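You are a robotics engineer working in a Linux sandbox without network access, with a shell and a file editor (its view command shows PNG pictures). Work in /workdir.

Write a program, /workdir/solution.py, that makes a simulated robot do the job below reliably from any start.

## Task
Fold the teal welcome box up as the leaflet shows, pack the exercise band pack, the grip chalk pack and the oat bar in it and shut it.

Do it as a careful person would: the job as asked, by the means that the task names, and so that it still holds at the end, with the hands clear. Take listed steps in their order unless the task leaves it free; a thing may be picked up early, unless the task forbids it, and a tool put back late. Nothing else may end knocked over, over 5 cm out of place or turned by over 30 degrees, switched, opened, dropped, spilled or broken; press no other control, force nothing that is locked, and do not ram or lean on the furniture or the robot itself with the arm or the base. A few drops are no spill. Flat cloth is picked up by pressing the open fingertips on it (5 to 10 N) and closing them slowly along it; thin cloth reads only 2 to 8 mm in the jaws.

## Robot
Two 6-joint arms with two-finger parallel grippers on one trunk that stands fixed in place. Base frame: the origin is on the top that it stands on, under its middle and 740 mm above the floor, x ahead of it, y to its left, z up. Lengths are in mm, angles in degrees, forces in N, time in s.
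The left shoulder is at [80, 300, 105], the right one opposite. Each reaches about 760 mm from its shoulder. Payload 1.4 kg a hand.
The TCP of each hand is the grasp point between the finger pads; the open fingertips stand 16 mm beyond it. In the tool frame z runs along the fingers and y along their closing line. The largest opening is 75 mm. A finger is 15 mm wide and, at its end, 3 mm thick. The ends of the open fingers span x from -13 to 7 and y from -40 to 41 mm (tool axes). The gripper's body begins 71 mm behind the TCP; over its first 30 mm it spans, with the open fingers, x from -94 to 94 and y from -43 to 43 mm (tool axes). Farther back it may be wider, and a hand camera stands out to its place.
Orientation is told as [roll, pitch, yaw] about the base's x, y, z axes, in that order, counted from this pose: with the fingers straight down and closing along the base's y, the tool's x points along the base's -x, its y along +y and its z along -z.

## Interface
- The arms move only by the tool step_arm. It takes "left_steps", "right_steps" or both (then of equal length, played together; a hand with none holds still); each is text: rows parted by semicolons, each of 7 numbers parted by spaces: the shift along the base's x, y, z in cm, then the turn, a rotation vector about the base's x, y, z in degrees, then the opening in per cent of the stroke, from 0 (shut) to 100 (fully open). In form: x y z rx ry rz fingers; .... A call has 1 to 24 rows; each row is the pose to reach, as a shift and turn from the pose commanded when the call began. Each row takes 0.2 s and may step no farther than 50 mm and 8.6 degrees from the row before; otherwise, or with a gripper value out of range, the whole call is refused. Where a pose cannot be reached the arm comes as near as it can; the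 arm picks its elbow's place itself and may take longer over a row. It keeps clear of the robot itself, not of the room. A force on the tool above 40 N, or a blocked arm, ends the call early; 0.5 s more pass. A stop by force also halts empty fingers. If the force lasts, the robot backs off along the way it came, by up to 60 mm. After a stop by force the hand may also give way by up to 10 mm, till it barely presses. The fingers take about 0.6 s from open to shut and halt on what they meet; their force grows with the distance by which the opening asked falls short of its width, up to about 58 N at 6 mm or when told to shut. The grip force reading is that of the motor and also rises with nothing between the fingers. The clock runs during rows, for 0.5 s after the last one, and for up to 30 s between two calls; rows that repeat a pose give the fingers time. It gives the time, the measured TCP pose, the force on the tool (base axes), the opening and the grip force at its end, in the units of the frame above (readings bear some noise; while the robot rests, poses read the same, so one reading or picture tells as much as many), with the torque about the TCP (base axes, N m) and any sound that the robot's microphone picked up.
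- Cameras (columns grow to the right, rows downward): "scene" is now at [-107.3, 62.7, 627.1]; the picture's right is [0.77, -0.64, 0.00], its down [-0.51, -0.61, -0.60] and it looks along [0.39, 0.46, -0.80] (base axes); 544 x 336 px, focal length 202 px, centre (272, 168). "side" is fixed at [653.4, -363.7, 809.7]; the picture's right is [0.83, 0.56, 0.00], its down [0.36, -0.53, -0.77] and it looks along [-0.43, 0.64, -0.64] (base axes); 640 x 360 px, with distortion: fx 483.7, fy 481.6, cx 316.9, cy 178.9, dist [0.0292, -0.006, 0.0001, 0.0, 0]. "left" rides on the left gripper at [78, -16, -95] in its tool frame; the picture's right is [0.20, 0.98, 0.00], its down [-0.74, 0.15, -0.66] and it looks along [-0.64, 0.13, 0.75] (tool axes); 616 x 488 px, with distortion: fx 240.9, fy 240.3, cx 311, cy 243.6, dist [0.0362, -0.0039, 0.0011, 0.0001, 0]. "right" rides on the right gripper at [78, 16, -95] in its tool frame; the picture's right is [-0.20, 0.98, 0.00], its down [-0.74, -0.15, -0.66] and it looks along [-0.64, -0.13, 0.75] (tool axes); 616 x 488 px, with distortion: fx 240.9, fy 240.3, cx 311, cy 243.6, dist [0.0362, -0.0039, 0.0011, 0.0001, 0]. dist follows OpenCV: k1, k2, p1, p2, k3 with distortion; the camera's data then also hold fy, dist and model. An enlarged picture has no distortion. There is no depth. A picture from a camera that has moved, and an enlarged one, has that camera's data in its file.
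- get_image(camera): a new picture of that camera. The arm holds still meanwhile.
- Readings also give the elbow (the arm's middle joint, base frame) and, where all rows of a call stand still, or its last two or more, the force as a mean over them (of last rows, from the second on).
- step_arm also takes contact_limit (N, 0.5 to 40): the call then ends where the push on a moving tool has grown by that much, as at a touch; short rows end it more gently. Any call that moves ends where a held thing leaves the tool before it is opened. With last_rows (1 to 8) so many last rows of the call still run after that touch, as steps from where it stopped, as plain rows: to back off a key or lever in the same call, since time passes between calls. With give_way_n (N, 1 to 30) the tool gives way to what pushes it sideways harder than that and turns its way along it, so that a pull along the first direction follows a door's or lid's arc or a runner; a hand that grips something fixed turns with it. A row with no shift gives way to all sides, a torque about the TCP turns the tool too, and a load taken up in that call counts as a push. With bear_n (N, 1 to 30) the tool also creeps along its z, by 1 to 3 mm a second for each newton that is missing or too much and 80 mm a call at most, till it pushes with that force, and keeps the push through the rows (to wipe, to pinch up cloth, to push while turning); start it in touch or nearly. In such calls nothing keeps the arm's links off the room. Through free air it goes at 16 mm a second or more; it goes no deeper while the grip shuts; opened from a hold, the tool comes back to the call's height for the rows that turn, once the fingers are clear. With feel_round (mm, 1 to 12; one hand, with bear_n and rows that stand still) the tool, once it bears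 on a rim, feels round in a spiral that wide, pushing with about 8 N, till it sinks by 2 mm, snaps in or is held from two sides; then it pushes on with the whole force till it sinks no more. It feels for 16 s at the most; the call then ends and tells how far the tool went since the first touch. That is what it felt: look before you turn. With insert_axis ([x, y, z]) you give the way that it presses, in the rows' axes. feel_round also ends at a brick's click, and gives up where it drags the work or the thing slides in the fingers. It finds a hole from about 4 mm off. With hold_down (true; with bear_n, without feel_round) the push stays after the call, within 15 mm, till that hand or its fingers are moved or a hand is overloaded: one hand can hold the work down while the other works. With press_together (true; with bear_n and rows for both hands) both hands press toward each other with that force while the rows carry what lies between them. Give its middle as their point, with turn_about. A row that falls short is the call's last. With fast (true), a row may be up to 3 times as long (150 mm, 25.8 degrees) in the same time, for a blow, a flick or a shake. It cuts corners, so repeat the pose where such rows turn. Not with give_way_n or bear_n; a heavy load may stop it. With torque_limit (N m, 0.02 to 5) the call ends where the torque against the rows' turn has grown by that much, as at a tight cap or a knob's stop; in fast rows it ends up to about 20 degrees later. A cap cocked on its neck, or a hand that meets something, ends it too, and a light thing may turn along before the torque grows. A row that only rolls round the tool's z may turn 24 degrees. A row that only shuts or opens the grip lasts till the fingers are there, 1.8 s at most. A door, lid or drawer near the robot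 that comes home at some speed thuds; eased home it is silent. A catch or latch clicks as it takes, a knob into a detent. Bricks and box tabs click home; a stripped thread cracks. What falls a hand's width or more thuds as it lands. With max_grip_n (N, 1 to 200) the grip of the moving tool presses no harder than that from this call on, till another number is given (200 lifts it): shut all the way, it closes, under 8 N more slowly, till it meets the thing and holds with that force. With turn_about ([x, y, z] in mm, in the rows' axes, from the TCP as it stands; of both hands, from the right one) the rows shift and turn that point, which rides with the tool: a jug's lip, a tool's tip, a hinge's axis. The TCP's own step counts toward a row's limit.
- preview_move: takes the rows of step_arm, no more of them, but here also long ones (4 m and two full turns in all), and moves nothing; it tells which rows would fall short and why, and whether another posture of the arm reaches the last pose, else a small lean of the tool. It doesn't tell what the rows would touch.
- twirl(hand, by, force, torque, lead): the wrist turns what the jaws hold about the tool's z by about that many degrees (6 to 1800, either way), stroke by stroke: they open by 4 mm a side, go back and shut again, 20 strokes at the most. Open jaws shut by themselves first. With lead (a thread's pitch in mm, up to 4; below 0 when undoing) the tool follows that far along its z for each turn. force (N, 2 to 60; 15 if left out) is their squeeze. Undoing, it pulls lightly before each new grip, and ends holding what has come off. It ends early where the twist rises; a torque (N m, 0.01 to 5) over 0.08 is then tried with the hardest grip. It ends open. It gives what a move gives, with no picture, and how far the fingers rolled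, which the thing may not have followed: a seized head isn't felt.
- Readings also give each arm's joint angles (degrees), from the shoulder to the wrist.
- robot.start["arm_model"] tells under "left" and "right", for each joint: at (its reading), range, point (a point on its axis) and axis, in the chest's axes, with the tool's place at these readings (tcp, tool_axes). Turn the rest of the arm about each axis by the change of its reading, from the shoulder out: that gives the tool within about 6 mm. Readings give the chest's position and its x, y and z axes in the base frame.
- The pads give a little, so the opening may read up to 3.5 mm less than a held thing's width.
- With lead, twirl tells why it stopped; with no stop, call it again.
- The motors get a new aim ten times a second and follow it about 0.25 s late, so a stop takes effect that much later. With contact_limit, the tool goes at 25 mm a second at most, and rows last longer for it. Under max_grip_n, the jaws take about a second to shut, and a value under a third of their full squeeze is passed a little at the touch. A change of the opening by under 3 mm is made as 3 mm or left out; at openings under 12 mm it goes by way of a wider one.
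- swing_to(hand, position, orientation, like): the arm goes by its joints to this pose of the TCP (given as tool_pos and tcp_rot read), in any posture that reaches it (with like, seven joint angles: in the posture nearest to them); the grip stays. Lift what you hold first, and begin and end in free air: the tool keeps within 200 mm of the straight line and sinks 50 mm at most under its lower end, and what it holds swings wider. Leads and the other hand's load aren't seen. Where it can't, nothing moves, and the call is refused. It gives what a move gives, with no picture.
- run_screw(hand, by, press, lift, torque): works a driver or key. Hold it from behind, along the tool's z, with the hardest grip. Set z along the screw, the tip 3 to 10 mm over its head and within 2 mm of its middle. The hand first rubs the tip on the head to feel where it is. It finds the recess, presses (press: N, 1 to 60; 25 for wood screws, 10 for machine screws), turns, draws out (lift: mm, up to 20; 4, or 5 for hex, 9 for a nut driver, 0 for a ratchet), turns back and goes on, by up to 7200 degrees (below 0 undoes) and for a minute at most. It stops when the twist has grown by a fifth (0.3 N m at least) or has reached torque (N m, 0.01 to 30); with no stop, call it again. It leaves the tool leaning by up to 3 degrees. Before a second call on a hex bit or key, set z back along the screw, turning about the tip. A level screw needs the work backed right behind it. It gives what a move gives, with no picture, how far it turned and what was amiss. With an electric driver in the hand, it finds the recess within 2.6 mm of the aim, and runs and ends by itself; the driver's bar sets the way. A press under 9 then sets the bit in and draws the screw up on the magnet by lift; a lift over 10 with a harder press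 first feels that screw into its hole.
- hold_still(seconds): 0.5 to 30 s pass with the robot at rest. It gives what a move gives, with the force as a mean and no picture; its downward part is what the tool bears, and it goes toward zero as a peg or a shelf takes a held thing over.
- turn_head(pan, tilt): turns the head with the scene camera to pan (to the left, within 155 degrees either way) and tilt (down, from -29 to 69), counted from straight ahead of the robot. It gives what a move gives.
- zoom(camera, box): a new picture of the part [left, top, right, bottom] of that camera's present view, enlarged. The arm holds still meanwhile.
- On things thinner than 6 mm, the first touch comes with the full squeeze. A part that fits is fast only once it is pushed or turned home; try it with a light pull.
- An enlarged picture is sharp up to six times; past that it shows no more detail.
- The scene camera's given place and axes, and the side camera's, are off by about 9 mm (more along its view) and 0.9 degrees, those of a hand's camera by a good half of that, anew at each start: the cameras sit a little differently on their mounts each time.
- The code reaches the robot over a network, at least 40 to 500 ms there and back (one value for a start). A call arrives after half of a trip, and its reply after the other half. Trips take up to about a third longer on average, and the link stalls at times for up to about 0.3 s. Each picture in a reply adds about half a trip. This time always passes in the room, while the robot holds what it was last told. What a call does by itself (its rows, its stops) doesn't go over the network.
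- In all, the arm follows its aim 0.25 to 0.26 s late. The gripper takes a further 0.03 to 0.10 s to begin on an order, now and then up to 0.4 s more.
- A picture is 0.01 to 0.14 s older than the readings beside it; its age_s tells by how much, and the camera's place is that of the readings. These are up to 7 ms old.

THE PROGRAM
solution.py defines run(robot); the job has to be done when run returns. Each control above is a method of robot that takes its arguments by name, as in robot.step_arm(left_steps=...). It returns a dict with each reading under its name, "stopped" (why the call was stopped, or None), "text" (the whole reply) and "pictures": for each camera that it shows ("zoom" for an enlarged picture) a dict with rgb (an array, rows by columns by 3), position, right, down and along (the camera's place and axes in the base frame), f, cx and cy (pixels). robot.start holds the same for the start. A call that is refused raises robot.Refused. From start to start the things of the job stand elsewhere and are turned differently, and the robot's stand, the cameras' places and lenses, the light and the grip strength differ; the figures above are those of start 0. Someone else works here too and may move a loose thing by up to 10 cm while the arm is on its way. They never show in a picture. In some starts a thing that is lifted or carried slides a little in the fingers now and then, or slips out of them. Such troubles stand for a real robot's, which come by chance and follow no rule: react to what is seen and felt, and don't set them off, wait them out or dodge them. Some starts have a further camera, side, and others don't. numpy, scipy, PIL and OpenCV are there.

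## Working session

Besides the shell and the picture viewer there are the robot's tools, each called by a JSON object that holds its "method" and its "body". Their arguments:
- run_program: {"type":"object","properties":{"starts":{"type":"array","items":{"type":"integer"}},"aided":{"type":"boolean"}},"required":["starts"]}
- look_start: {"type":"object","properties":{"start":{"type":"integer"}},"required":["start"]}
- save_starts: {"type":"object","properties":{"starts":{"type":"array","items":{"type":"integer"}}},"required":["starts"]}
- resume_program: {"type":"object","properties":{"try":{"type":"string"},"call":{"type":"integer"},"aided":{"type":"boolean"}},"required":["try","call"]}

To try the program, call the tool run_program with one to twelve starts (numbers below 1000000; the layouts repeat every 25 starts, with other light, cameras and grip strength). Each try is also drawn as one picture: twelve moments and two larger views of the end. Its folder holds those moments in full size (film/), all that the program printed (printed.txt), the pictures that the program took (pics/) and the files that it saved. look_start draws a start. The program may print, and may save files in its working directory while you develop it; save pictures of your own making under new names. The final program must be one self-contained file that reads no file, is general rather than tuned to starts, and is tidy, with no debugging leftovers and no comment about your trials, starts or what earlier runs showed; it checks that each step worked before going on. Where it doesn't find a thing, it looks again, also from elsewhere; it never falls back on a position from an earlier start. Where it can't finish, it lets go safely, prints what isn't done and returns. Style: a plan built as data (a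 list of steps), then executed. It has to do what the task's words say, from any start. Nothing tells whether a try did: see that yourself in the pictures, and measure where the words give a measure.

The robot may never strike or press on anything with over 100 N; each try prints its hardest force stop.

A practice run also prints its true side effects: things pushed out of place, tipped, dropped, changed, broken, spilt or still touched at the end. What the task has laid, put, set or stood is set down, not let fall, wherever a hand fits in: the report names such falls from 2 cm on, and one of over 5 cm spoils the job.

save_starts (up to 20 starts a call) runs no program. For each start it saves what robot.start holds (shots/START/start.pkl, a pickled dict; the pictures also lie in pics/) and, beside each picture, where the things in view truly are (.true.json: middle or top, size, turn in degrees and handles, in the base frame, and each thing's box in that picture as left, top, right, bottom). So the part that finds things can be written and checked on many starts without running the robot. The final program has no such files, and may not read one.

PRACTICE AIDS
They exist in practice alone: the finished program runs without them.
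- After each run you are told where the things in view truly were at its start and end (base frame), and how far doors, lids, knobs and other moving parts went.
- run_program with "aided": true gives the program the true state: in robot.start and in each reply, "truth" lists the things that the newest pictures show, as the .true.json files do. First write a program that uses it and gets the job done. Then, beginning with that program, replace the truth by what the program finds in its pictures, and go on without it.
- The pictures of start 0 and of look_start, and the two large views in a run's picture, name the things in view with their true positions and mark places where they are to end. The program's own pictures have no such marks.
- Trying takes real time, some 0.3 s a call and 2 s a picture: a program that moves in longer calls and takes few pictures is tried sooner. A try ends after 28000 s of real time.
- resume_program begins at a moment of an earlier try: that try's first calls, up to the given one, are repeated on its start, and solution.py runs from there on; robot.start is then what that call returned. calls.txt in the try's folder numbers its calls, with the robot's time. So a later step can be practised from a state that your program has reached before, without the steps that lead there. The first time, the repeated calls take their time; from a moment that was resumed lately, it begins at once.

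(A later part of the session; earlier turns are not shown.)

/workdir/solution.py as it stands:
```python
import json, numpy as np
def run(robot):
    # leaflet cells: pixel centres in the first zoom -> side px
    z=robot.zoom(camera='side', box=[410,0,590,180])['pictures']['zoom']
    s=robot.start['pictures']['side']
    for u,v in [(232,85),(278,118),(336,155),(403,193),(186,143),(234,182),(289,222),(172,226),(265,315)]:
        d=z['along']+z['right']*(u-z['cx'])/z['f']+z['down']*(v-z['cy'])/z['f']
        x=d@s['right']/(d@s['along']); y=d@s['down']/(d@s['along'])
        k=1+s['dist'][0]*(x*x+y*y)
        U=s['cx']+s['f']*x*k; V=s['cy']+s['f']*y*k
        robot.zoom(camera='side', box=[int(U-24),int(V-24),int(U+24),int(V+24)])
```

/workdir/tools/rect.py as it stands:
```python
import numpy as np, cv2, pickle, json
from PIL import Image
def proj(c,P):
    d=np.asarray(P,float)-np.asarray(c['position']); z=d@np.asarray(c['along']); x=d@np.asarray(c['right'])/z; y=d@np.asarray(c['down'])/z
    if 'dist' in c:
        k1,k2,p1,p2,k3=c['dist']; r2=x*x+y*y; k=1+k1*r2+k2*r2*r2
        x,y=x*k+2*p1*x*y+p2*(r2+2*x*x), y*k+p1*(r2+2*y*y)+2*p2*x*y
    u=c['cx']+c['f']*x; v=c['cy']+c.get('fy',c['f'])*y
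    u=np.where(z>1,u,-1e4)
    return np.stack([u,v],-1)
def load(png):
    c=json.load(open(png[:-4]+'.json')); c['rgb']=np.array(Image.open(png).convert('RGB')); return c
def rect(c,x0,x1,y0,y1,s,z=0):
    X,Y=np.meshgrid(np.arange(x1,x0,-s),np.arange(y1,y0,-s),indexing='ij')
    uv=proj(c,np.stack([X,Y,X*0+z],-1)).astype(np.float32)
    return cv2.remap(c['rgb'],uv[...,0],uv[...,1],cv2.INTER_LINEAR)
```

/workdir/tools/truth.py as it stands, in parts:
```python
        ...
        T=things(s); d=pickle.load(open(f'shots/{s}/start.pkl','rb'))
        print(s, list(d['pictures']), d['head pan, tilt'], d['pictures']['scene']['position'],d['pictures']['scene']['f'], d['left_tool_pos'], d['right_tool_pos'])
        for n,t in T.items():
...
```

View /workdir/tmp/r.png

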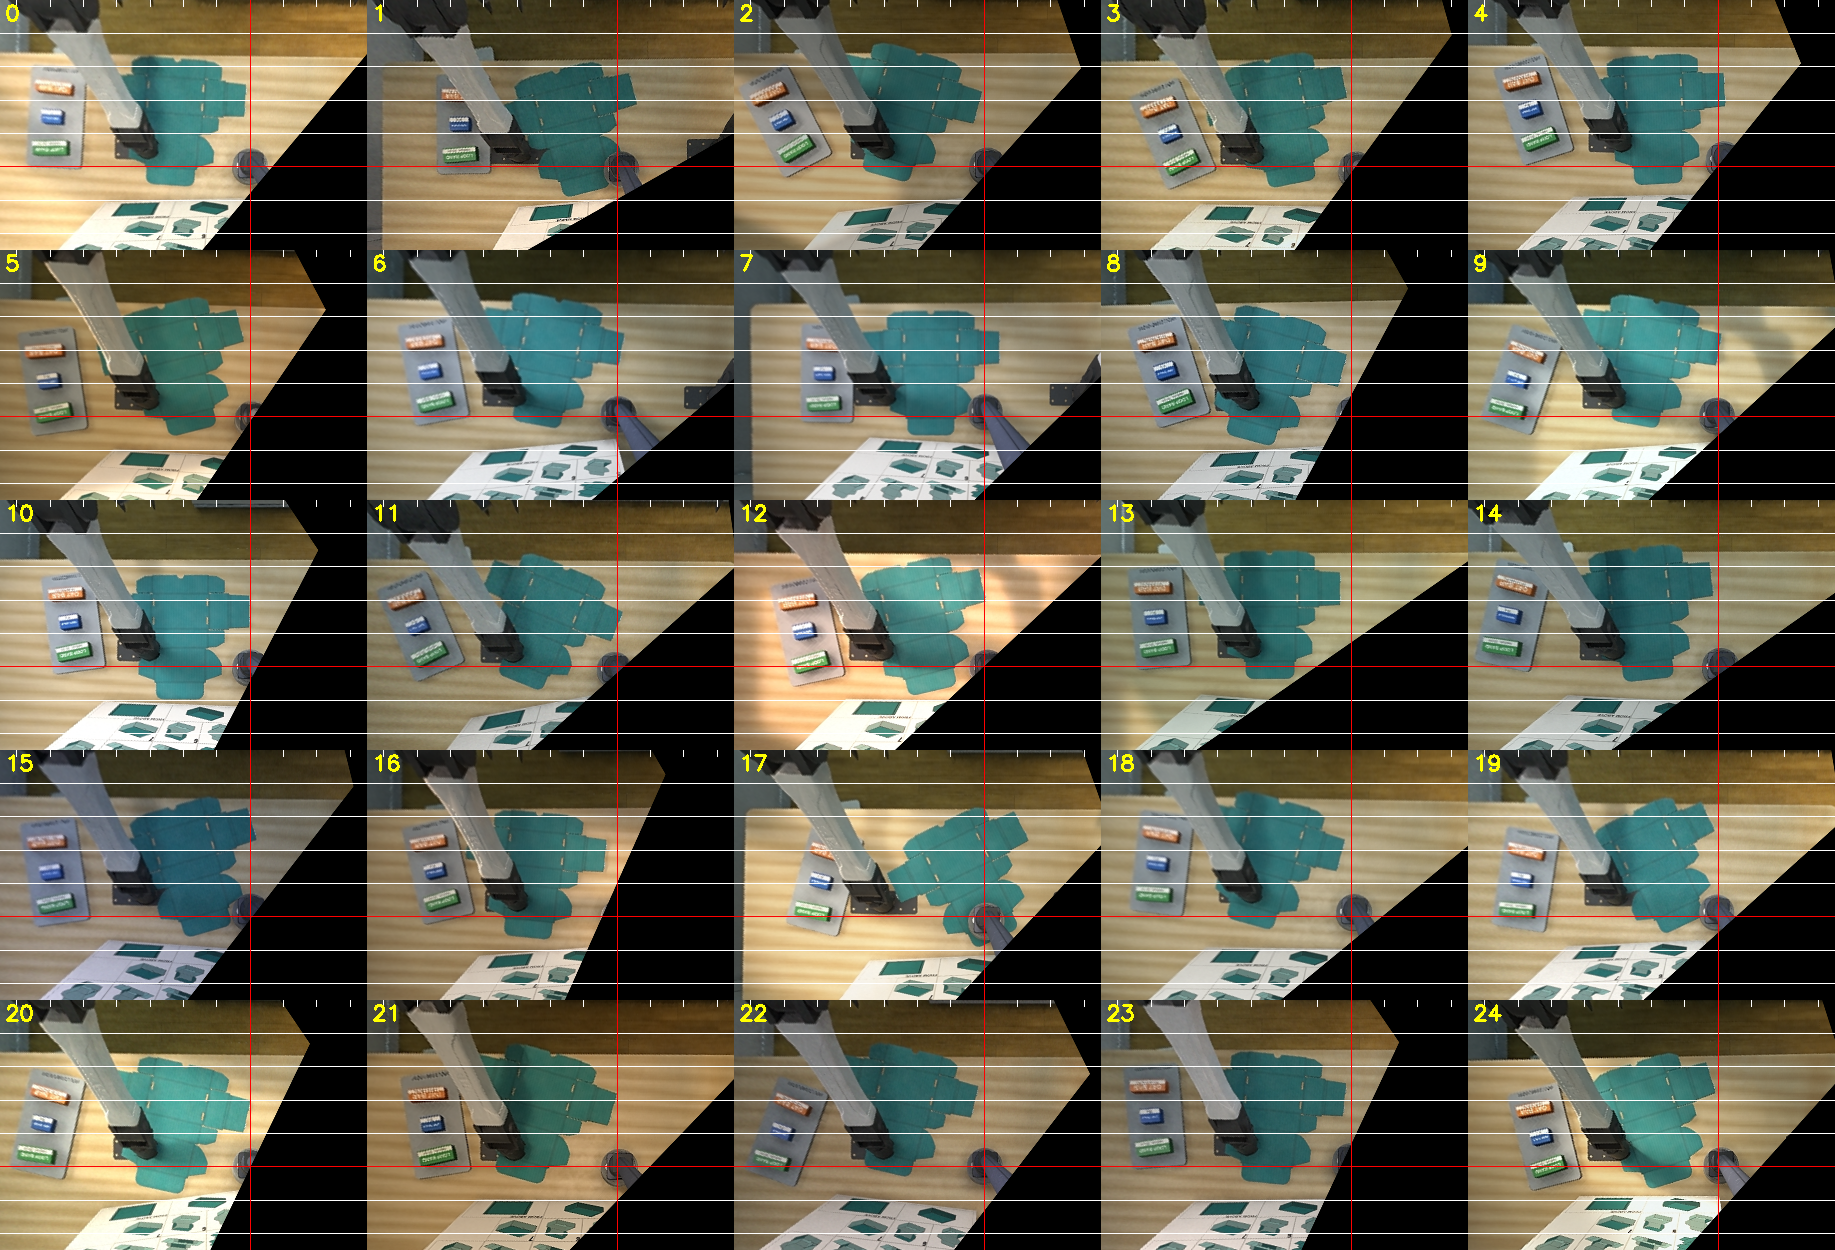

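```bash
cd /workdir; mkdir -p src exp; cat > src/lib0.py <<'E'
import json, pickle, time
import numpy as np, cv2
from scipy.spatial.transform import Rotation as Rot
np.set_printoptions(suppress=True, precision=1, linewidth=200)
R0=np.diag([-1.,1,-1])
def rv(v): return Rot.from_rotvec(np.radians(np.asarray(v,float))).as_matrix()
def rvec(R): return np.degrees(Rot.from_matrix(R).as_rotvec())
def rpy(a): return Rot.from_euler('xyz',a,degrees=True).as_matrix()@R0
def torpy(R): return Rot.from_matrix(R@R0).as_euler('xyz',degrees=True)
def Rz(a): return rv([0,0,a])
def unit(v): v=np.asarray(v,float); return v/np.linalg.norm(v)
def frame(z,y):
    z=unit(z); y=np.asarray(y,float); y=unit(y-z*(y@z)); return np.column_stack([np.cross(y,z),y,z])
J=[0,1,3,4,5,6]
class Kin:
    def __init__(s,m,chest=(0,0,105.)):
        s.at=np.array(m['at'])[J]; s.rng=np.array(m['range'])[J]
        s.pt=np.array(m['point'])[J]+chest; s.ax=np.array([unit(m['axis'][j]) for j in J])
        s.p0=np.array(m['tcp'])+chest; u,_,v=np.linalg.svd(np.array(m['tool_axes']).T); s.R0=u@v
    def fk(s,q,full=False):
        R=np.eye(3); t=np.zeros(3); P=[];A=[]
        for i in range(6):
            P.append(R@s.pt[i]+t); A.append(R@s.ax[i])
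            Ri=cv2.Rodrigues(s.ax[i]*np.radians(q[i]-s.at[i]))[0]
            t=t+R@(s.pt[i]-Ri@s.pt[i]); R=R@Ri
        if full: return R@s.p0+t,R@s.R0,np.array(P),np.array(A)
        return R@s.p0+t,R@s.R0
    def jac(s,q):
        p,R,P,A=s.fk(q,True)
        return p,R,np.vstack([np.cross(A,p-P).T,A.T])
    def ik(s,p,R,q=None,n=60):
        q=np.array(s.at if q is None else q,float)
        W=np.array([1,1,1,150,150,150.])
        for _ in range(n):
            a,B,Jm=s.jac(q); e=np.r_[p-a,cv2.Rodrigues(R@B.T)[0].ravel()]*W
            if np.abs(e).max()<0.02: break
            Jm=Jm*W[:,None]; d=np.degrees(np.linalg.solve(Jm.T@Jm+20*np.eye(6),Jm.T@e))
            d*=min(1,20/np.abs(d).max()); q=np.clip(q+d,s.rng[:,0],s.rng[:,1])
        return q,np.linalg.norm(e)
class Bot:
    def __init__(s,robot,cmd=None):
        s.robot=robot; s.r=robot.start; s.n=0
        s.kin={h:Kin(m) for h,m in robot.start['arm_model'].items()} if 'arm_model' in robot.start else None
        s.cmd={h:s.pose(h) for h in ('left','right')}
        s.grip={h:s.r[h+'_finger_gap']/0.75 for h in s.cmd}
        s.T={}; s.upd(s.r)
    def upd(s,r):
        if 'clock' in r and 'left_tool_pos' in r: s.r=r
        for t in r.get('truth',[]): s.T[t['name'].replace('teal welcome box','').strip() or 'box']=t
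        return r
    def pose(s,h): return np.array(s.r[h+'_tool_pos']),rpy(s.r[h+'_tcp_rot'])
    def q(s,h): return np.array(s.r[h+'_joint angles'])[J]
    def F(s,h): return np.array(s.r[h+'_ft_force'])
    def path(s,h,wps,v=30,w=7):
        p,R=s.cmd[h]; g=s.grip[h]; out=[]
        for wp in wps:
            p1,R1=np.array(wp[0],float),wp[1]; g=wp[2] if len(wp)>2 and wp[2] is not None else g
            d=rvec(R1@R.T); n=max(1,int(np.ceil(max(np.linalg.norm(p1-p)/v,np.linalg.norm(d)/w))))
            out+=[(p+(p1-p)*k/n,rv(d*k/n)@R,g) for k in range(1,n+1)]; p,R=p1,R1
        return out
    def play(s,rows,**kw):
        n=max(len(x) for x in rows.values())
        rows={h:x+[x[-1]]*(n-len(x)) for h,x in rows.items()}
        for i in range(0,n,24):
            a={}
            for h,x in rows.items():
                p0,Rc=s.cmd[h]
                a[h+'_steps']='; '.join(' '.join('%.3f'%u for u in [*(p-p0)/10,*rvec(R@Rc.T),min(100,max(0,g))]) for p,R,g in x[i:i+24])
            r=s.upd(s.robot.step_arm(**a,**kw)); s.n+=1
            for h,x in rows.items():
                p,R,g=x[i:i+24][-1]; s.cmd[h]=(p,R); s.grip[h]=g
            if r['stopped']:
                print('STOP',r['stopped'])
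                for h in rows: s.cmd[h]=s.pose(h)
                break
        return r
    def go(s,v=30,w=7,left=None,right=None,**kw):
        return s.play({h:s.path(h,x,v,w) for h,x in (('left',left),('right',right)) if x},**kw)
    def show(s,tag,hs=('left','right')):
        for h in hs:
            p,R=s.pose(h); print(tag,h[0],'t%.1f'%s.r['clock'],'p',p,'err',p-s.cmd[h][0],'rerr',rvec(R@s.cmd[h][1].T),'F',s.F(h),'gap',s.r[h+'_finger_gap'],'q',s.q(h))
    def pic(s,cam): return s.upd(s.robot.get_image(camera=cam))['pictures'][cam]
    def zoom(s,cam,box): return s.upd(s.robot.zoom(camera=cam,box=[int(b) for b in box]))['pictures']['zoom']
    def angles(s):
        b=s.T.get('box'); print('   box',b['centre'],b['yaw'],b.get('tilt'),' '.join('%s=%.0f'%(''.join(w[0] for w in n.split()),t['now']) for n,t in sorted(s.T.items()) if 'now' in t and abs(t['now'])>0.5))
def proj(c,P):
    d=np.asarray(P,float)-np.asarray(c['position']); z=d@np.asarray(c['along']); x=d@np.asarray(c['right'])/z; y=d@np.asarray(c['down'])/z
    if 'dist' in c:
        k1,k2,p1,p2,k3=c['dist']; r2=x*x+y*y; k=1+k1*r2+k2*r2*r2
        x,y=x*k+2*p1*x*y+p2*(r2+2*x*x), y*k+p1*(r2+2*y*y)+2*p2*x*y
    return np.stack([c['cx']+c['f']*x,c['cy']+c.get('fy',c['f'])*y],-1)
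def zoom_at(b,cam,c,P,half):
    u,v=proj(c,P); r=half*c['f']/((np.asarray(P)-c['position'])@c['along']); H,W=c['rgb'].shape[:2]
    return b.zoom(cam,[max(0,u-r),max(0,v-r*H/W),min(W,u+r),min(H,v+r*H/W)])
E
cat > mk.sh <<'E'
#!/bin/bash
cat "$@" > /workdir/solution.py && python3 -m py_compile /workdir/solution.py
E
chmod +x mk.sh
cat > tmp/a.py <<'E'
exec(open('src/lib0.py').read())
d=pickle.load(open('shots/0/start.pkl','rb'))
K={h:Kin(m) for h,m in d['arm_model'].items()}
k=K['left']
print(k.fk(k.at), d['left_tool_pos'], rpy(d['left_tcp_rot']))
# reach map for left arm: tilt direction
for p in [(230,0,30),(230,90,30),(230,-90,30),(215,220,20),(130,570,20),(30,560,20),(330,0,30)]:
    print(p)
    for tilt in (0,30,50,70,90):
        s=''
        for az in range(-180,180,30):
            z=np.array([np.sin(np.radians(tilt))*np.cos(np.radians(az)),np.sin(np.radians(tilt))*np.sin(np.radians(az)),-np.cos(np.radians(tilt))])
            ok=False
            yaw=np.degrees(np.arctan2(p[1]-300,p[0]-60))
            for roll in (0,90,-90):
                R=Rot.align_vectors([z],[[0,0,-1.]])[0].as_matrix()@Rz(yaw+roll)@R0
                q0=k.at.copy(); q0[0]=-yaw
                q,e=k.ik(np.array(p,float),R,q0)
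                if e<1: ok=True;break
            s+=' %4s'%(az if ok else '.')
        print('  ',tilt,s)
E
python3 tmp/a.py
```

```text
(array([396.8, 293.3, 112. ]), array([[-1., -0., -0.],
       [-0.,  1., -0.],
       [ 0., -0., -1.]])) [396.6, 293.3, 112.0] [[-1. -0. -0.]
 [-0.  1. -0.]
 [ 0. -0. -1.]]
(230, 0, 30)
   0  -180 -150 -120  -90  -60  -30    0   30   60   90  120  150
   30  -180 -150 -120  -90  -60  -30    0   30   60    .    .    .
   50     . -150 -120  -90  -60  -30    0   30    .    .    .    .
   70     .    . -120  -90  -60  -30    0    .    .    .    .    .
   90     .    .    .    .    .    .    .    .    .    .    .    .
(230, 90, 30)
   0  -180 -150 -120  -90  -60  -30    0   30   60   90  120  150
   30  -180 -150 -120  -90  -60  -30    0   30   60   90  120  150
   50     . -150 -120  -90  -60  -30    0   30   60    .    .    .
   70     .    . -120  -90    .  -30    0   30    .    .    .    .
   90     .    .    .    .    .    .    .    .    .    .    .    .
(230, -90, 30)
   0  -180 -150 -120  -90  -60  -30    0   30   60   90  120  150
   30     . -150 -120  -90  -60  -30    0   30    .    .    .    .
   50     . -150 -120  -90  -60  -30    0    .    .    .    .    .
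   70     .    . -120  -90  -60  -30    0    .    .    .    .    .
   90     .    . -120    .    .  -30    .    .    .    .    .    .
(215, 220, 20)
   0  -180 -150 -120  -90  -60  -30    0   30   60   90  120  150
   30  -180 -150 -120  -90  -60  -30    0   30   60   90  120  150
   50  -180 -150 -120  -90  -60  -30    0   30   60   90  120  150
   70     .    . -120  -90  -60    .    0   30   60   90    .    .
   90     .    .    .  -90  -60    .    0   30    .    .    .    .
(130, 570, 20)
   0  -180 -150 -120  -90  -60  -30    0   30   60   90  120  150
   30  -180 -150 -120  -90  -60  -30    0   30   60   90  120  150
   50  -180    .    .    .    .  -30    0   30   60   90  120  150
   70     .    .    .    .    .    .    0   30    .    .  120  150
   90     .    .    .    .    .    .    .    .    .    .    .    .
(30, 560, 20)
   0  -180 -150 -120  -90  -60  -30    0   30   60   90  120  150
   30  -180 -150 -120  -90  -60  -30    0   30   60   90  120  150
   50  -180 -150    .    .    .  -30    0   30   60   90  120  150
   70  -180    .    .    .    .    .    0   30   60    .  120  150
   90     .    .    .    .    .    .    .    .    .    .    .    .
(330, 0, 30)
   0  -180 -150 -120  -90  -60  -30    0   30   60   90  120  150
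   30     . -150 -120  -90  -60  -30    0   30   60    .    .    .
   50     .    . -120  -90  -60  -30    0   30    .    .    .    .
   70     .    . -120  -90  -60  -30    0   30    .    .    .    .
   90     .    .    .    .    .    .    0    .    .    .    .    .
```

```bash
cd /workdir; cat > exp/e1.py <<'E'
def run(robot):
    b=Bot(robot); side=robot.start['pictures']['side']
    log=[]
    def rec(tag,h):
        b.show(tag,[h]); p,R=b.kin[h].fk(b.q(h)); print('    fk-read',p-b.pose(h)[0],rvec(R@b.pose(h)[1].T))
    zoom_at(b,'side',side,b.pose('left')[0]+[0,0,80],220)
    r=b.go(left=[(b.cmd['left'][0]+[0,0,1],b.cmd['left'][1],100)]); print(r['text']); print(r['pictures'].keys())
    rec('a','left')
    robot.turn_head(pan=20,tilt=60)
    for p,yaw in [((330,220,150),0),((300,200,90),-30),((260,150,120),-60),((260,100,150),-120)]:
        b.go(left=[(p,Rz(yaw)@R0,0)]); rec('b','left'); b.pic('left')
        zoom_at(b,'side',side,b.pose('left')[0]+[0,0,60],200)
    b.go(left=[((300,330,150),Rz(0)@R0,0)])
    for p,yaw in [((300,-100,150),30),((250,0,150),60),((230,100,120),90)]:
        b.go(right=[(p,Rz(yaw)@R0,100)]); rec('b','right'); b.pic('right')
        zoom_at(b,'side',side,b.pose('right')[0]+[0,0,60],200)
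E
./mk.sh src/lib0.py exp/e1.py
```

```text
(no output)
```

{"method": "run_program", "body": {"starts": [0], "aided": true}}

```text
start 0: the program ran to its end; ended at 21 s after 25 calls; force stops 0; side effects: none; picture: runs/006_start0/film.png
truly, at the start (base frame, mm): teal welcome box middle [217.0, 220.0, 2.0], turned 87.0 degrees; exercise band pack middle [54.0, 572.0, 17.0], turned 91.0 degrees; teal welcome box inside top [213.0, 220.0, 3.0], turned 87.0 degrees; grip chalk pack middle [143.0, 567.0, 17.0], turned 87.0 degrees; oat bar middle [228.0, 563.0, 16.0], turned 84.0 degrees; teal welcome box right front ear middle [304.0, 323.0, 2.0], turned to -0.0 degrees (shut 90.0, open 0.0); teal welcome box front wall middle [299.0, 215.0, 2.0], turned to 0.0 degrees (shut 90.0, open 0.0); teal welcome box right outer wall middle [223.0, 337.0, 2.0], turned to -0.0 degrees (shut 90.0, open 0.0); teal welcome box right wall top middle [225.0, 369.0, 2.0], turned to 0.0 degrees (shut 90.0, open 0.0); teal welcome box right inner wall middle [227.0, 401.0, 2.0], turned to 0.0 degrees (shut 90.0, open 0.0); teal welcome box left front ear middle [292.0, 106.0, 2.0], turned to -0.0 degrees (shut 90.0, open 0.0); teal welcome box right back ear middle [141.0, 333.0, 2.0], turned to 0.0 degrees (shut 90.0, open 0.0); teal welcome box left outer wall middle [210.0, 102.0, 2.0], turned to -0.0 degrees (shut 90.0, open 0.0); teal welcome box back wall middle [133.0, 225.0, 2.0], turned to -0.0 degrees (shut 90.0, open 0.0); teal welcome box left wall top middle [208.0, 70.0, 2.0], turned to 0.0 degrees (shut 90.0, open 0.0); teal welcome box left inner wall middle [206.0, 38.0, 2.0], turned to 0.0 degrees (shut 90.0, open 0.0)
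truly, at the end (base frame, mm): teal welcome box middle [217.0, 220.0, 2.0], turned 87.0 degrees; exercise band pack middle [54.0, 572.0, 17.0], turned 91.0 degrees; teal welcome box inside top [213.0, 220.0, 3.0], turned 87.0 degrees; grip chalk pack middle [143.0, 567.0, 17.0], turned 87.0 degrees; oat bar middle [228.0, 563.0, 16.0], turned 84.0 degrees; teal welcome box left inner wall middle [206.0, 38.0, 2.0], turned to 0.0 degrees (shut 90.0, open 0.0); teal welcome box right front ear middle [304.0, 323.0, 2.0], turned to -0.0 degrees (shut 90.0, open 0.0); teal welcome box left wall top middle [208.0, 70.0, 2.0], turned to 0.0 degrees (shut 90.0, open 0.0); teal welcome box right outer wall middle [223.0, 337.0, 2.0], turned to -0.0 degrees (shut 90.0, open 0.0); teal welcome box left outer wall middle [210.0, 102.0, 2.0], turned to -0.0 degrees (shut 90.0, open 0.0); teal welcome box right wall top middle [225.0, 369.0, 2.0], turned to 0.0 degrees (shut 90.0, open 0.0); teal welcome box left front ear middle [292.0, 106.0, 2.0], turned to -0.0 degrees (shut 90.0, open 0.0); teal welcome box right inner wall middle [227.0, 401.0, 2.0], turned to 0.0 degrees (shut 90.0, open 0.0); teal welcome box front wall middle [299.0, 215.0, 2.0], turned to 0.0 degrees (shut 90.0, open 0.0); teal welcome box left back ear middle [129.0, 116.0, 2.0], turned to 0.0 degrees (shut 90.0, open 0.0); teal welcome box right back ear middle [141.0, 333.0, 2.0], turned to 0.0 degrees (shut 90.0, open 0.0)
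truly, parts that move: teal welcome box right front ear turns from 90 (shut) to 0 (open) degrees: -0 at the start, -0 to -0 on the way, -0 at the end; teal welcome box front wall turns from 90 (shut) to 0 (open) degrees: 0 at the start, 0 to 0 on the way, 0 at the end; teal welcome box right outer wall turns from 90 (shut) to 0 (open) degrees: -0 at the start, -0 to -0 on the way, -0 at the end; teal welcome box right wall top turns from 90 (shut) to 0 (open) degrees: 0 at the start, 0 to 0 on the way, 0 at the end; teal welcome box right inner wall turns from 90 (shut) to 0 (open) degrees: 0 at the start, 0 to 0 on the way, 0 at the end; teal welcome box left front ear turns from 90 (shut) to 0 (open) degrees: -0 at the start, -0 to -0 on the way, -0 at the end; teal welcome box right back ear turns from 90 (shut) to 0 (open) degrees: 0 at the start, 0 to 0 on the way, 0 at the end; teal welcome box left outer wall turns from 90 (shut) to 0 (open) degrees: -0 at the start, -0 to -0 on the way, -0 at the end
clock: 1.0
left_tool_pos: [396.6, 292.8, 112.0]
left_tcp_rot: [-0.7, 0.8, 0.4]
left_ft_force: [-0.4, -0.6, -0.1]
left_wrist_torque: [0.02, -0.02, 0.02]
left_finger_gap: 74.9
left_finger_force: 0.0
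left_joint angles: [0.7, 25.1, 0.0, 77.0, 78.7, 89.3, 1.1]
left_elbow: [192.1, 298.0, 344.0]
right_tool_pos: [399.3, -293.6, 121.3]
right_tcp_rot: [0.8, 0.9, -0.3]
right_ft_force: [-0.4, 0.2, 0.5]
right_wrist_torque: [-0.02, 0.01, 0.02]
right_finger_gap: 74.9
right_finger_force: 0.0
right_joint angles: [0.5, 26.0, 0.0, 73.6, 81.4, 89.2, 0.9]
right_elbow: [196.1, -299.0, 341.9]
left joints allow a turn about the tool's z of: [120.0, -120.0]
chest position: [-0.1, 0.0, 105.1]
chest axes: [[1.0, 0.0, 0.0], [0.0, 1.0, 0.0], [0.0, 0.0, 1.0]]
head pan, tilt: [50.0, 52.9]
dict_keys([])
a l t1.0 p [396.6 292.8 112. ] err [ 0.  -0.5 -1. ] rerr [0. 0. 0.] F [-0.4 -0.6 -0.1] gap 74.9 q [ 0.7 25.1 77.  78.7 89.3  1.1]
    fk-read [ 0.1  0.3 -0.2] [0. 0. 0.]
b l t3.9 p [337.  219.  150.1] err [ 7.  -1.   0.1] rerr [-0.9 -0.4 -1.5] F [ 2.8 -0.4  2.1] gap 0.0 q [14.  12.8 84.6 82.1 89.2 12.5]
    fk-read [-0.1 -0.2 -0.2] [0.  0.1 0. ]
b l t5.9 p [297.7 199.9  88.9] err [-2.3 -0.1 -1.1] rerr [0.2 1.7 2.2] F [ 2.5 -1.2  1.5] gap 0.0 q [ 23.3   8.5 104.   69.1  89.5  -4.5]
    fk-read [-0.1  0.  -0.1] [-0. -0.  0.]
b l t7.8 p [257.5 150.7 109.5] err [ -2.5   0.7 -10.5] rerr [0.4 1.4 1.8] F [-0.5  1.1 -2.3] gap 0.0 q [ 39.9   5.1 103.   73.3  89.4 -18.3]
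    fk-read [ 0.  -0.1  0.1] [0. 0. 0.]
b l t10.5 p [257.4 102.8 148.2] err [-2.6  2.8 -1.8] rerr [-0.8  0.2  2.6] F [-1.8  3.1 -2.2] gap 0.0 q [ 52.8   4.7  94.3  80.5  89.4 -64.6]
    fk-read [-0.1  0.2  0. ] [ 0. -0. -0.]
b r t17.3 p [300.3 -98.9 143.4] err [ 0.3  1.1 -6.6] rerr [0.7 0.4 0.7] F [-1.3 -0.9 -2.5] gap 74.9 q [38.4 19.  78.1 82.8 89.2  7.7]
    fk-read [ 0.1 -0.1  0.3] [ 0.  0. -0.]
b r t19.2 p [252.9  -9.3 150.4] err [ 2.9 -9.3  0.4] rerr [ 1.5 -0.2 -3.9] F [-2.6 -4.1 -2.1] gap 74.9 q [56.2 27.1 64.9 86.6 89.4  0.1]
    fk-read [-0.2  0.4 -0.1] [ 0.  0. -0.]
b r t20.6 p [247.   19.8 139.7] err [ 17.  -80.2  19.7] rerr [  1.4  -0.  -24.9] F [-2.9 -4.1 -2.1] gap 74.9 q [60.1 32.5 59.1 87.  89.5 -5. ]
    fk-read [-0.2  0.2 -0.1] [0.1 0.1 0. ]
```

```bash
cd /workdir; cat > tools/mont.py <<'E'
import sys,glob
from PIL import Image, ImageDraw
# mont.py run pattern cols width [first last]
run=sys.argv[1]; pat=sys.argv[2] if len(sys.argv)>2 else '*'; cols=int(sys.argv[3]) if len(sys.argv)>3 else 3; W=int(sys.argv[4]) if len(sys.argv)>4 else 544
if run=='last': run=sorted(glob.glob('runs/*'))[-1]
elif not run.startswith('runs'): run=sorted(glob.glob('runs/'+run+'*'))[-1]
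fs=[]
for p in pat.split(','): fs+=glob.glob(f'{run}/{p}') if '.' in p else glob.glob(f'{run}/pics/*{p}*.png')
fs=sorted(f for f in set(fs) if '/000_' not in f)
if len(sys.argv)>5: fs=eval('fs['+sys.argv[5]+']')
ims=[Image.open(f).convert('RGB') for f in fs]; ims=[i.resize((W,int(i.height*W/i.width)),Image.LANCZOS) for i in ims]
rows=[ims[i:i+cols] for i in range(0,len(ims),cols)]
im=Image.new('RGB',(W*min(cols,len(ims)),sum(max(i.height for i in r) for r in rows))); y=0;k=0
for r in rows:
    for j,i in enumerate(r):
        ImageDraw.Draw(i).text((3,3),fs[k].split('/')[-1][:-4],fill=(255,255,0)); k+=1
        im.paste(i,(j*W,y))
    y+=max(i.height for i in r)
im.save('tmp/m.png'); print(run,len(fs),im.size)
E
python3 tools/mont.py last zoom 3 600; cp tmp/m.png tmp/m1.png; python3 tools/mont.py last left,right 4 450
```

```text
runs/006_start0 8 (1800, 1005)
runs/006_start0 7 (1800, 712)
```

View /workdir/tmp/m1.png

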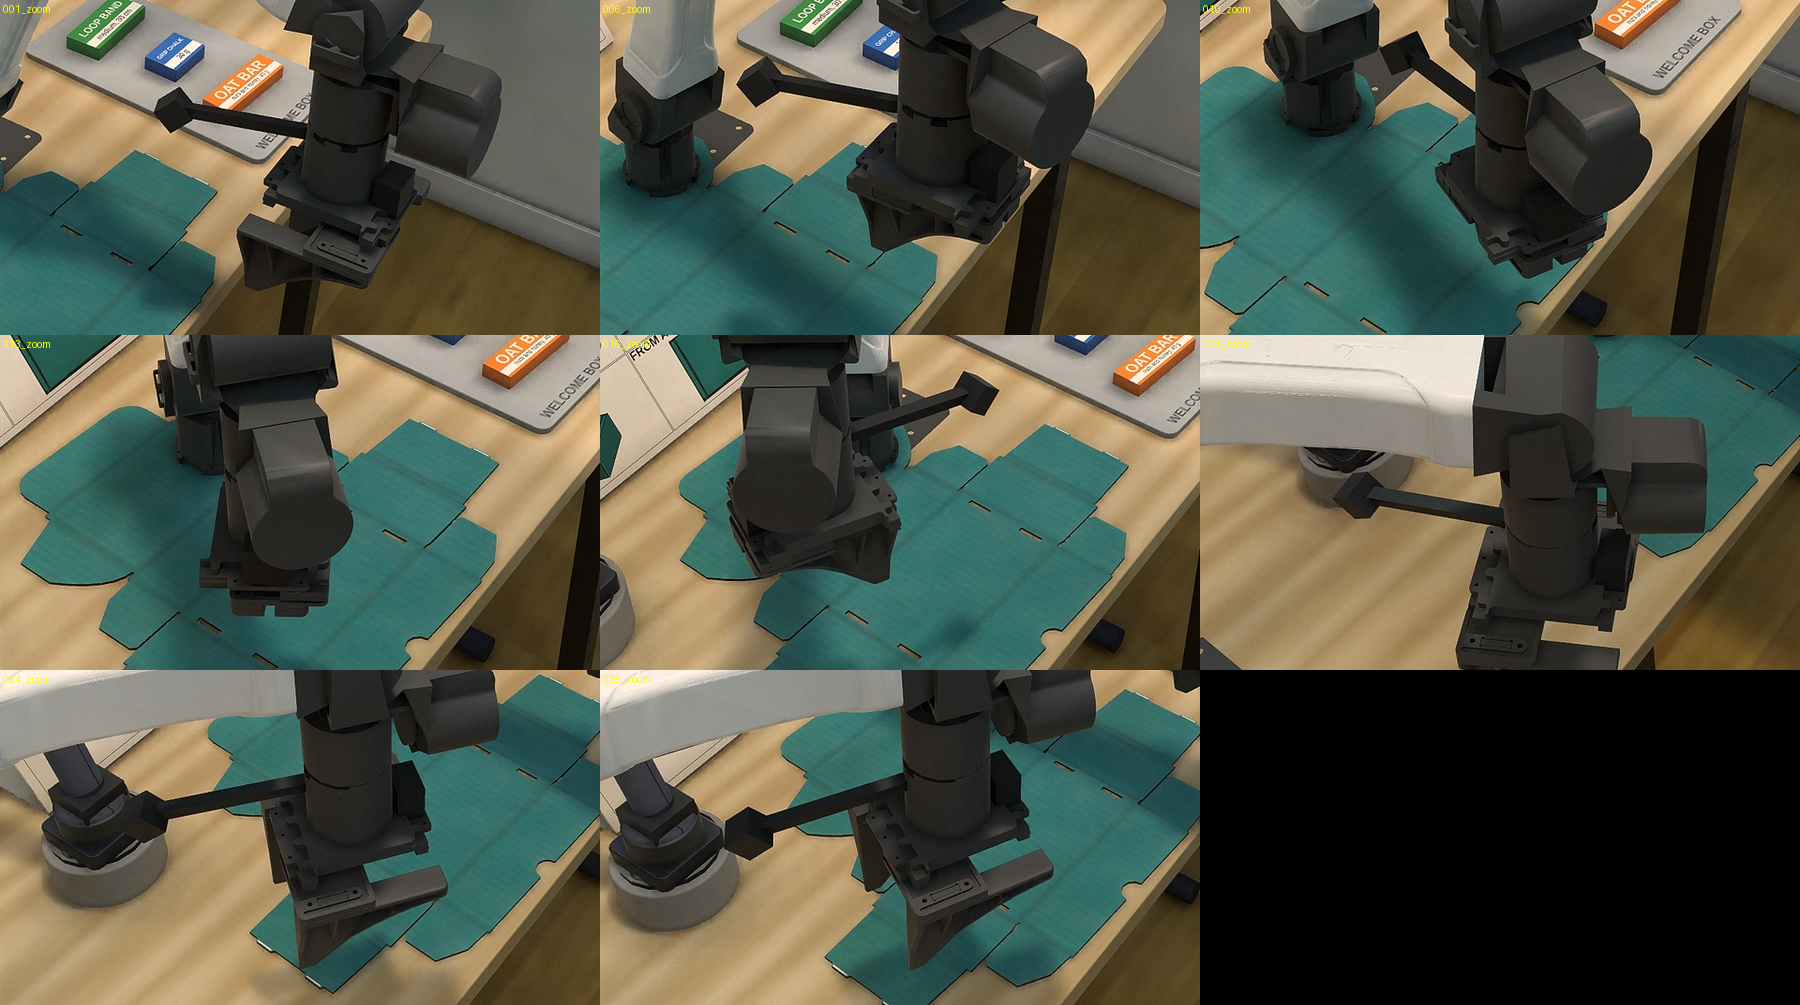

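View /workdir/tmp/m.png

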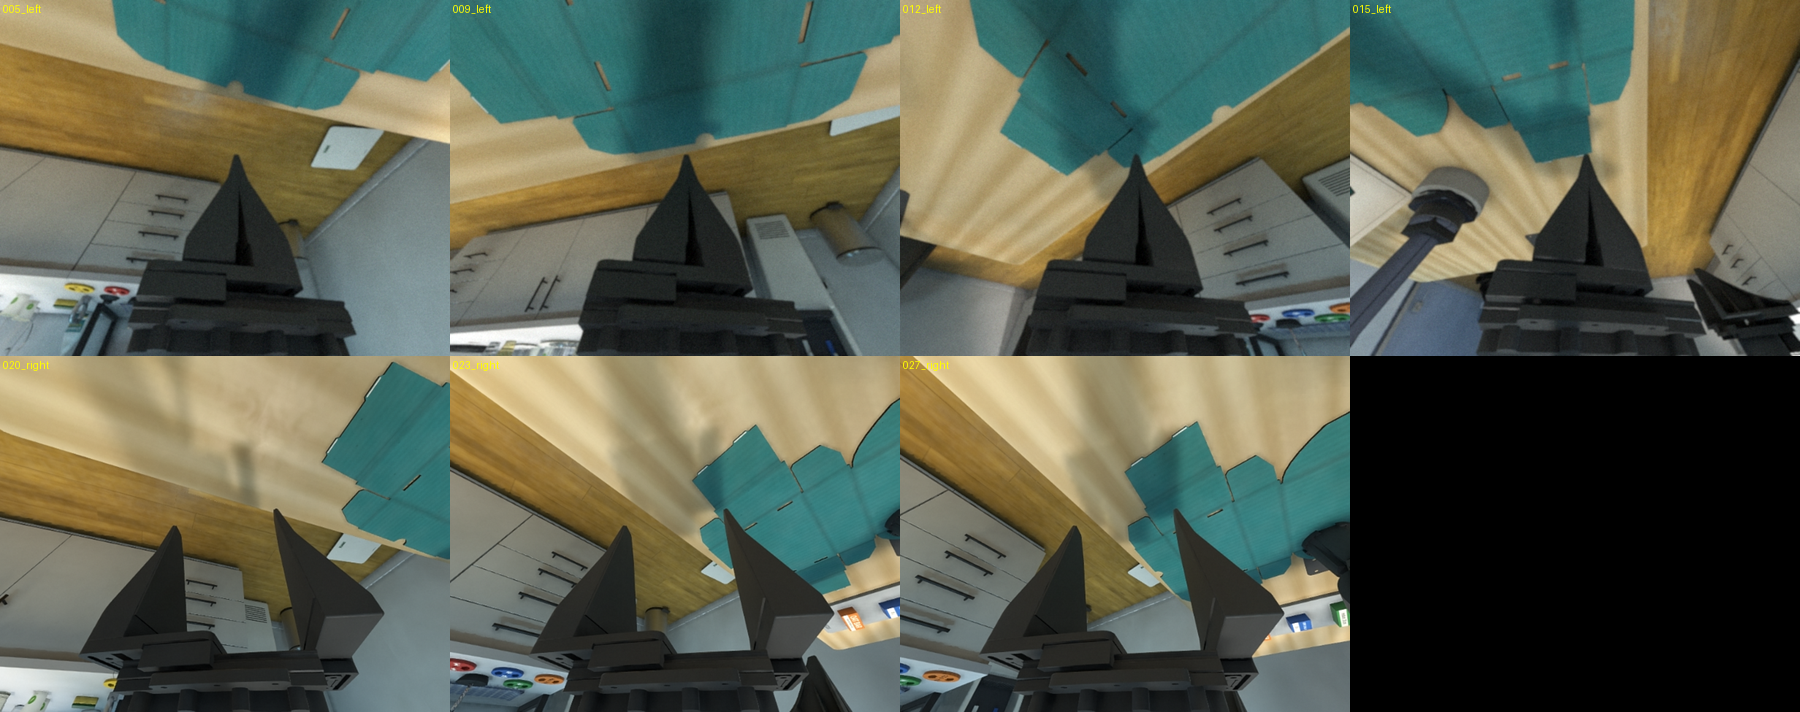

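```bash
cd /workdir; cat > exp/e2.py <<'E'
def run(robot):
    b=Bot(robot)
    b.go(left=[((300,480,150),Rz(40)@R0,0)])
    robot.turn_head(pan=25,tilt=62)
    c=b.pic('scene'); o=np.array(b.T['box']['centre']); R=Rz(b.T['box']['yaw']-90)
    for P in [(60,-130,0),(-60,-150,0),(-190,-60,0),(60,0,0),(60,130,0),(0,-170,0)]:
        zoom_at(b,'scene',c,o+R@P,150)
    zoom_at(b,'scene',c,o+R@[-70,0,0],400)
E
./mk.sh src/lib0.py exp/e2.py
```

```text
(no output)
```

{"method": "run_program", "body": {"starts": [7], "aided": true}}

```text
start 7: the program ran to its end; ended at 7 s after 10 calls; force stops 0; side effects: none; picture: runs/007_start7/film.png
truly, at the start (base frame, mm): teal welcome box middle [203.0, 163.0, 2.0], turned 90.0 degrees; exercise band pack middle [30.0, 480.0, 17.0], turned 93.0 degrees; teal welcome box inside top [199.0, 163.0, 3.0], turned 90.0 degrees; grip chalk pack middle [120.0, 479.0, 17.0], turned 89.0 degrees; oat bar middle [205.0, 478.0, 16.0], turned 86.0 degrees; teal welcome box right front ear middle [285.0, 271.0, 2.0], turned to -0.0 degrees (shut 90.0, open 0.0); teal welcome box front wall middle [286.0, 163.0, 2.0], turned to 0.0 degrees (shut 90.0, open 0.0); teal welcome box right outer wall middle [203.0, 280.0, 2.0], turned to -0.0 degrees (shut 90.0, open 0.0); teal welcome box right wall top middle [203.0, 313.0, 2.0], turned to 0.0 degrees (shut 90.0, open 0.0); teal welcome box right inner wall middle [204.0, 345.0, 2.0], turned to 0.0 degrees (shut 90.0, open 0.0); teal welcome box left front ear middle [285.0, 54.0, 2.0], turned to -0.0 degrees (shut 90.0, open 0.0); teal welcome box right back ear middle [122.0, 272.0, 2.0], turned to 0.0 degrees (shut 90.0, open 0.0); teal welcome box back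 wall middle [120.0, 163.0, 2.0], turned to -0.0 degrees (shut 90.0, open 0.0); teal welcome box left outer wall middle [203.0, 45.0, 2.0], turned to -0.0 degrees (shut 90.0, open 0.0); welcome box board middle [125.0, 479.0, 4.0], turned 89.0 degrees; teal welcome box left inner wall middle [203.0, -19.0, 2.0], turned to 0.0 degrees (shut 90.0, open 0.0)
truly, at the end (base frame, mm): teal welcome box middle [203.0, 163.0, 2.0], turned 90.0 degrees; exercise band pack middle [30.0, 480.0, 17.0], turned 93.0 degrees; teal welcome box inside top [199.0, 163.0, 3.0], turned 90.0 degrees; grip chalk pack middle [120.0, 479.0, 17.0], turned 89.0 degrees; oat bar middle [205.0, 478.0, 16.0], turned 86.0 degrees; teal welcome box right inner wall middle [204.0, 345.0, 2.0], turned to 0.0 degrees (shut 90.0, open 0.0); welcome box board middle [125.0, 479.0, 4.0], turned 89.0 degrees; teal welcome box right wall top middle [203.0, 313.0, 2.0], turned to 0.0 degrees (shut 90.0, open 0.0); teal welcome box right front ear middle [285.0, 271.0, 2.0], turned to -0.0 degrees (shut 90.0, open 0.0); teal welcome box right outer wall middle [203.0, 280.0, 2.0], turned to -0.0 degrees (shut 90.0, open 0.0); teal welcome box right back ear middle [122.0, 272.0, 2.0], turned to 0.0 degrees (shut 90.0, open 0.0); teal welcome box front wall middle [286.0, 163.0, 2.0], turned to 0.0 degrees (shut 90.0, open 0.0); teal welcome box left inner wall middle [203.0, -19.0, 2.0], turned to 0.0 degrees (shut 90.0, open 0.0); teal welcome box right lid wing middle [38.0, 261.0, 2.0], turned to 0.0 degrees (shut 90.0, open 0.0); teal welcome box left wall top middle [203.0, 13.0, 2.0], turned to 0.0 degrees (shut 90.0, open 0.0); teal welcome box left front ear middle [285.0, 54.0, 2.0], turned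 to -0.0 degrees (shut 90.0, open 0.0)
truly, parts that move: teal welcome box right front ear turns from 90 (shut) to 0 (open) degrees: -0 at the start, -0 to -0 on the way, -0 at the end; teal welcome box front wall turns from 90 (shut) to 0 (open) degrees: 0 at the start, 0 to 0 on the way, 0 at the end; teal welcome box right outer wall turns from 90 (shut) to 0 (open) degrees: -0 at the start, -0 to -0 on the way, -0 at the end; teal welcome box right wall top turns from 90 (shut) to 0 (open) degrees: 0 at the start, 0 to 0 on the way, 0 at the end; teal welcome box right inner wall turns from 90 (shut) to 0 (open) degrees: 0 at the start, 0 to 0 on the way, 0 at the end; teal welcome box left front ear turns from 90 (shut) to 0 (open) degrees: -0 at the start, -0 to -0 on the way, -0 at the end; teal welcome box right back ear turns from 90 (shut) to 0 (open) degrees: 0 at the start, 0 to 0 on the way, 0 at the end; teal welcome box back wall turns from 90 (shut) to 0 (open) degrees: -0 at the start, -0 to -0 on the way, -0 at the end
```

```bash
cd /workdir; cat > tmp/a.py <<'E'
import sys,glob; sys.path.insert(0,'tools')
from rect import *
fs=sorted(glob.glob('runs/007_start7/pics/*zoom.png'))
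x0,x1,y0,y1,s=-90,340,-70,400,1/3.2
acc=0;w=0
for i,f in enumerate(fs):
    c=load(f); im=rect(c,x0,x1,y0,y1,s,3).astype(float); c['rgb']=np.ones_like(c['rgb'])*255; m=(rect(c,x0,x1,y0,y1,s,3)>254)*(1 if i<6 else 1e-3)
    acc=acc+im*m; w=w+m
im=np.clip(acc/np.maximum(w,1e-9)*1.4,0,255).astype(np.uint8)
Image.fromarray(im).save('tmp/r.png'); print(im.shape)
E
python3 tmp/a.py
```

```text
(1376, 1504, 3)
```

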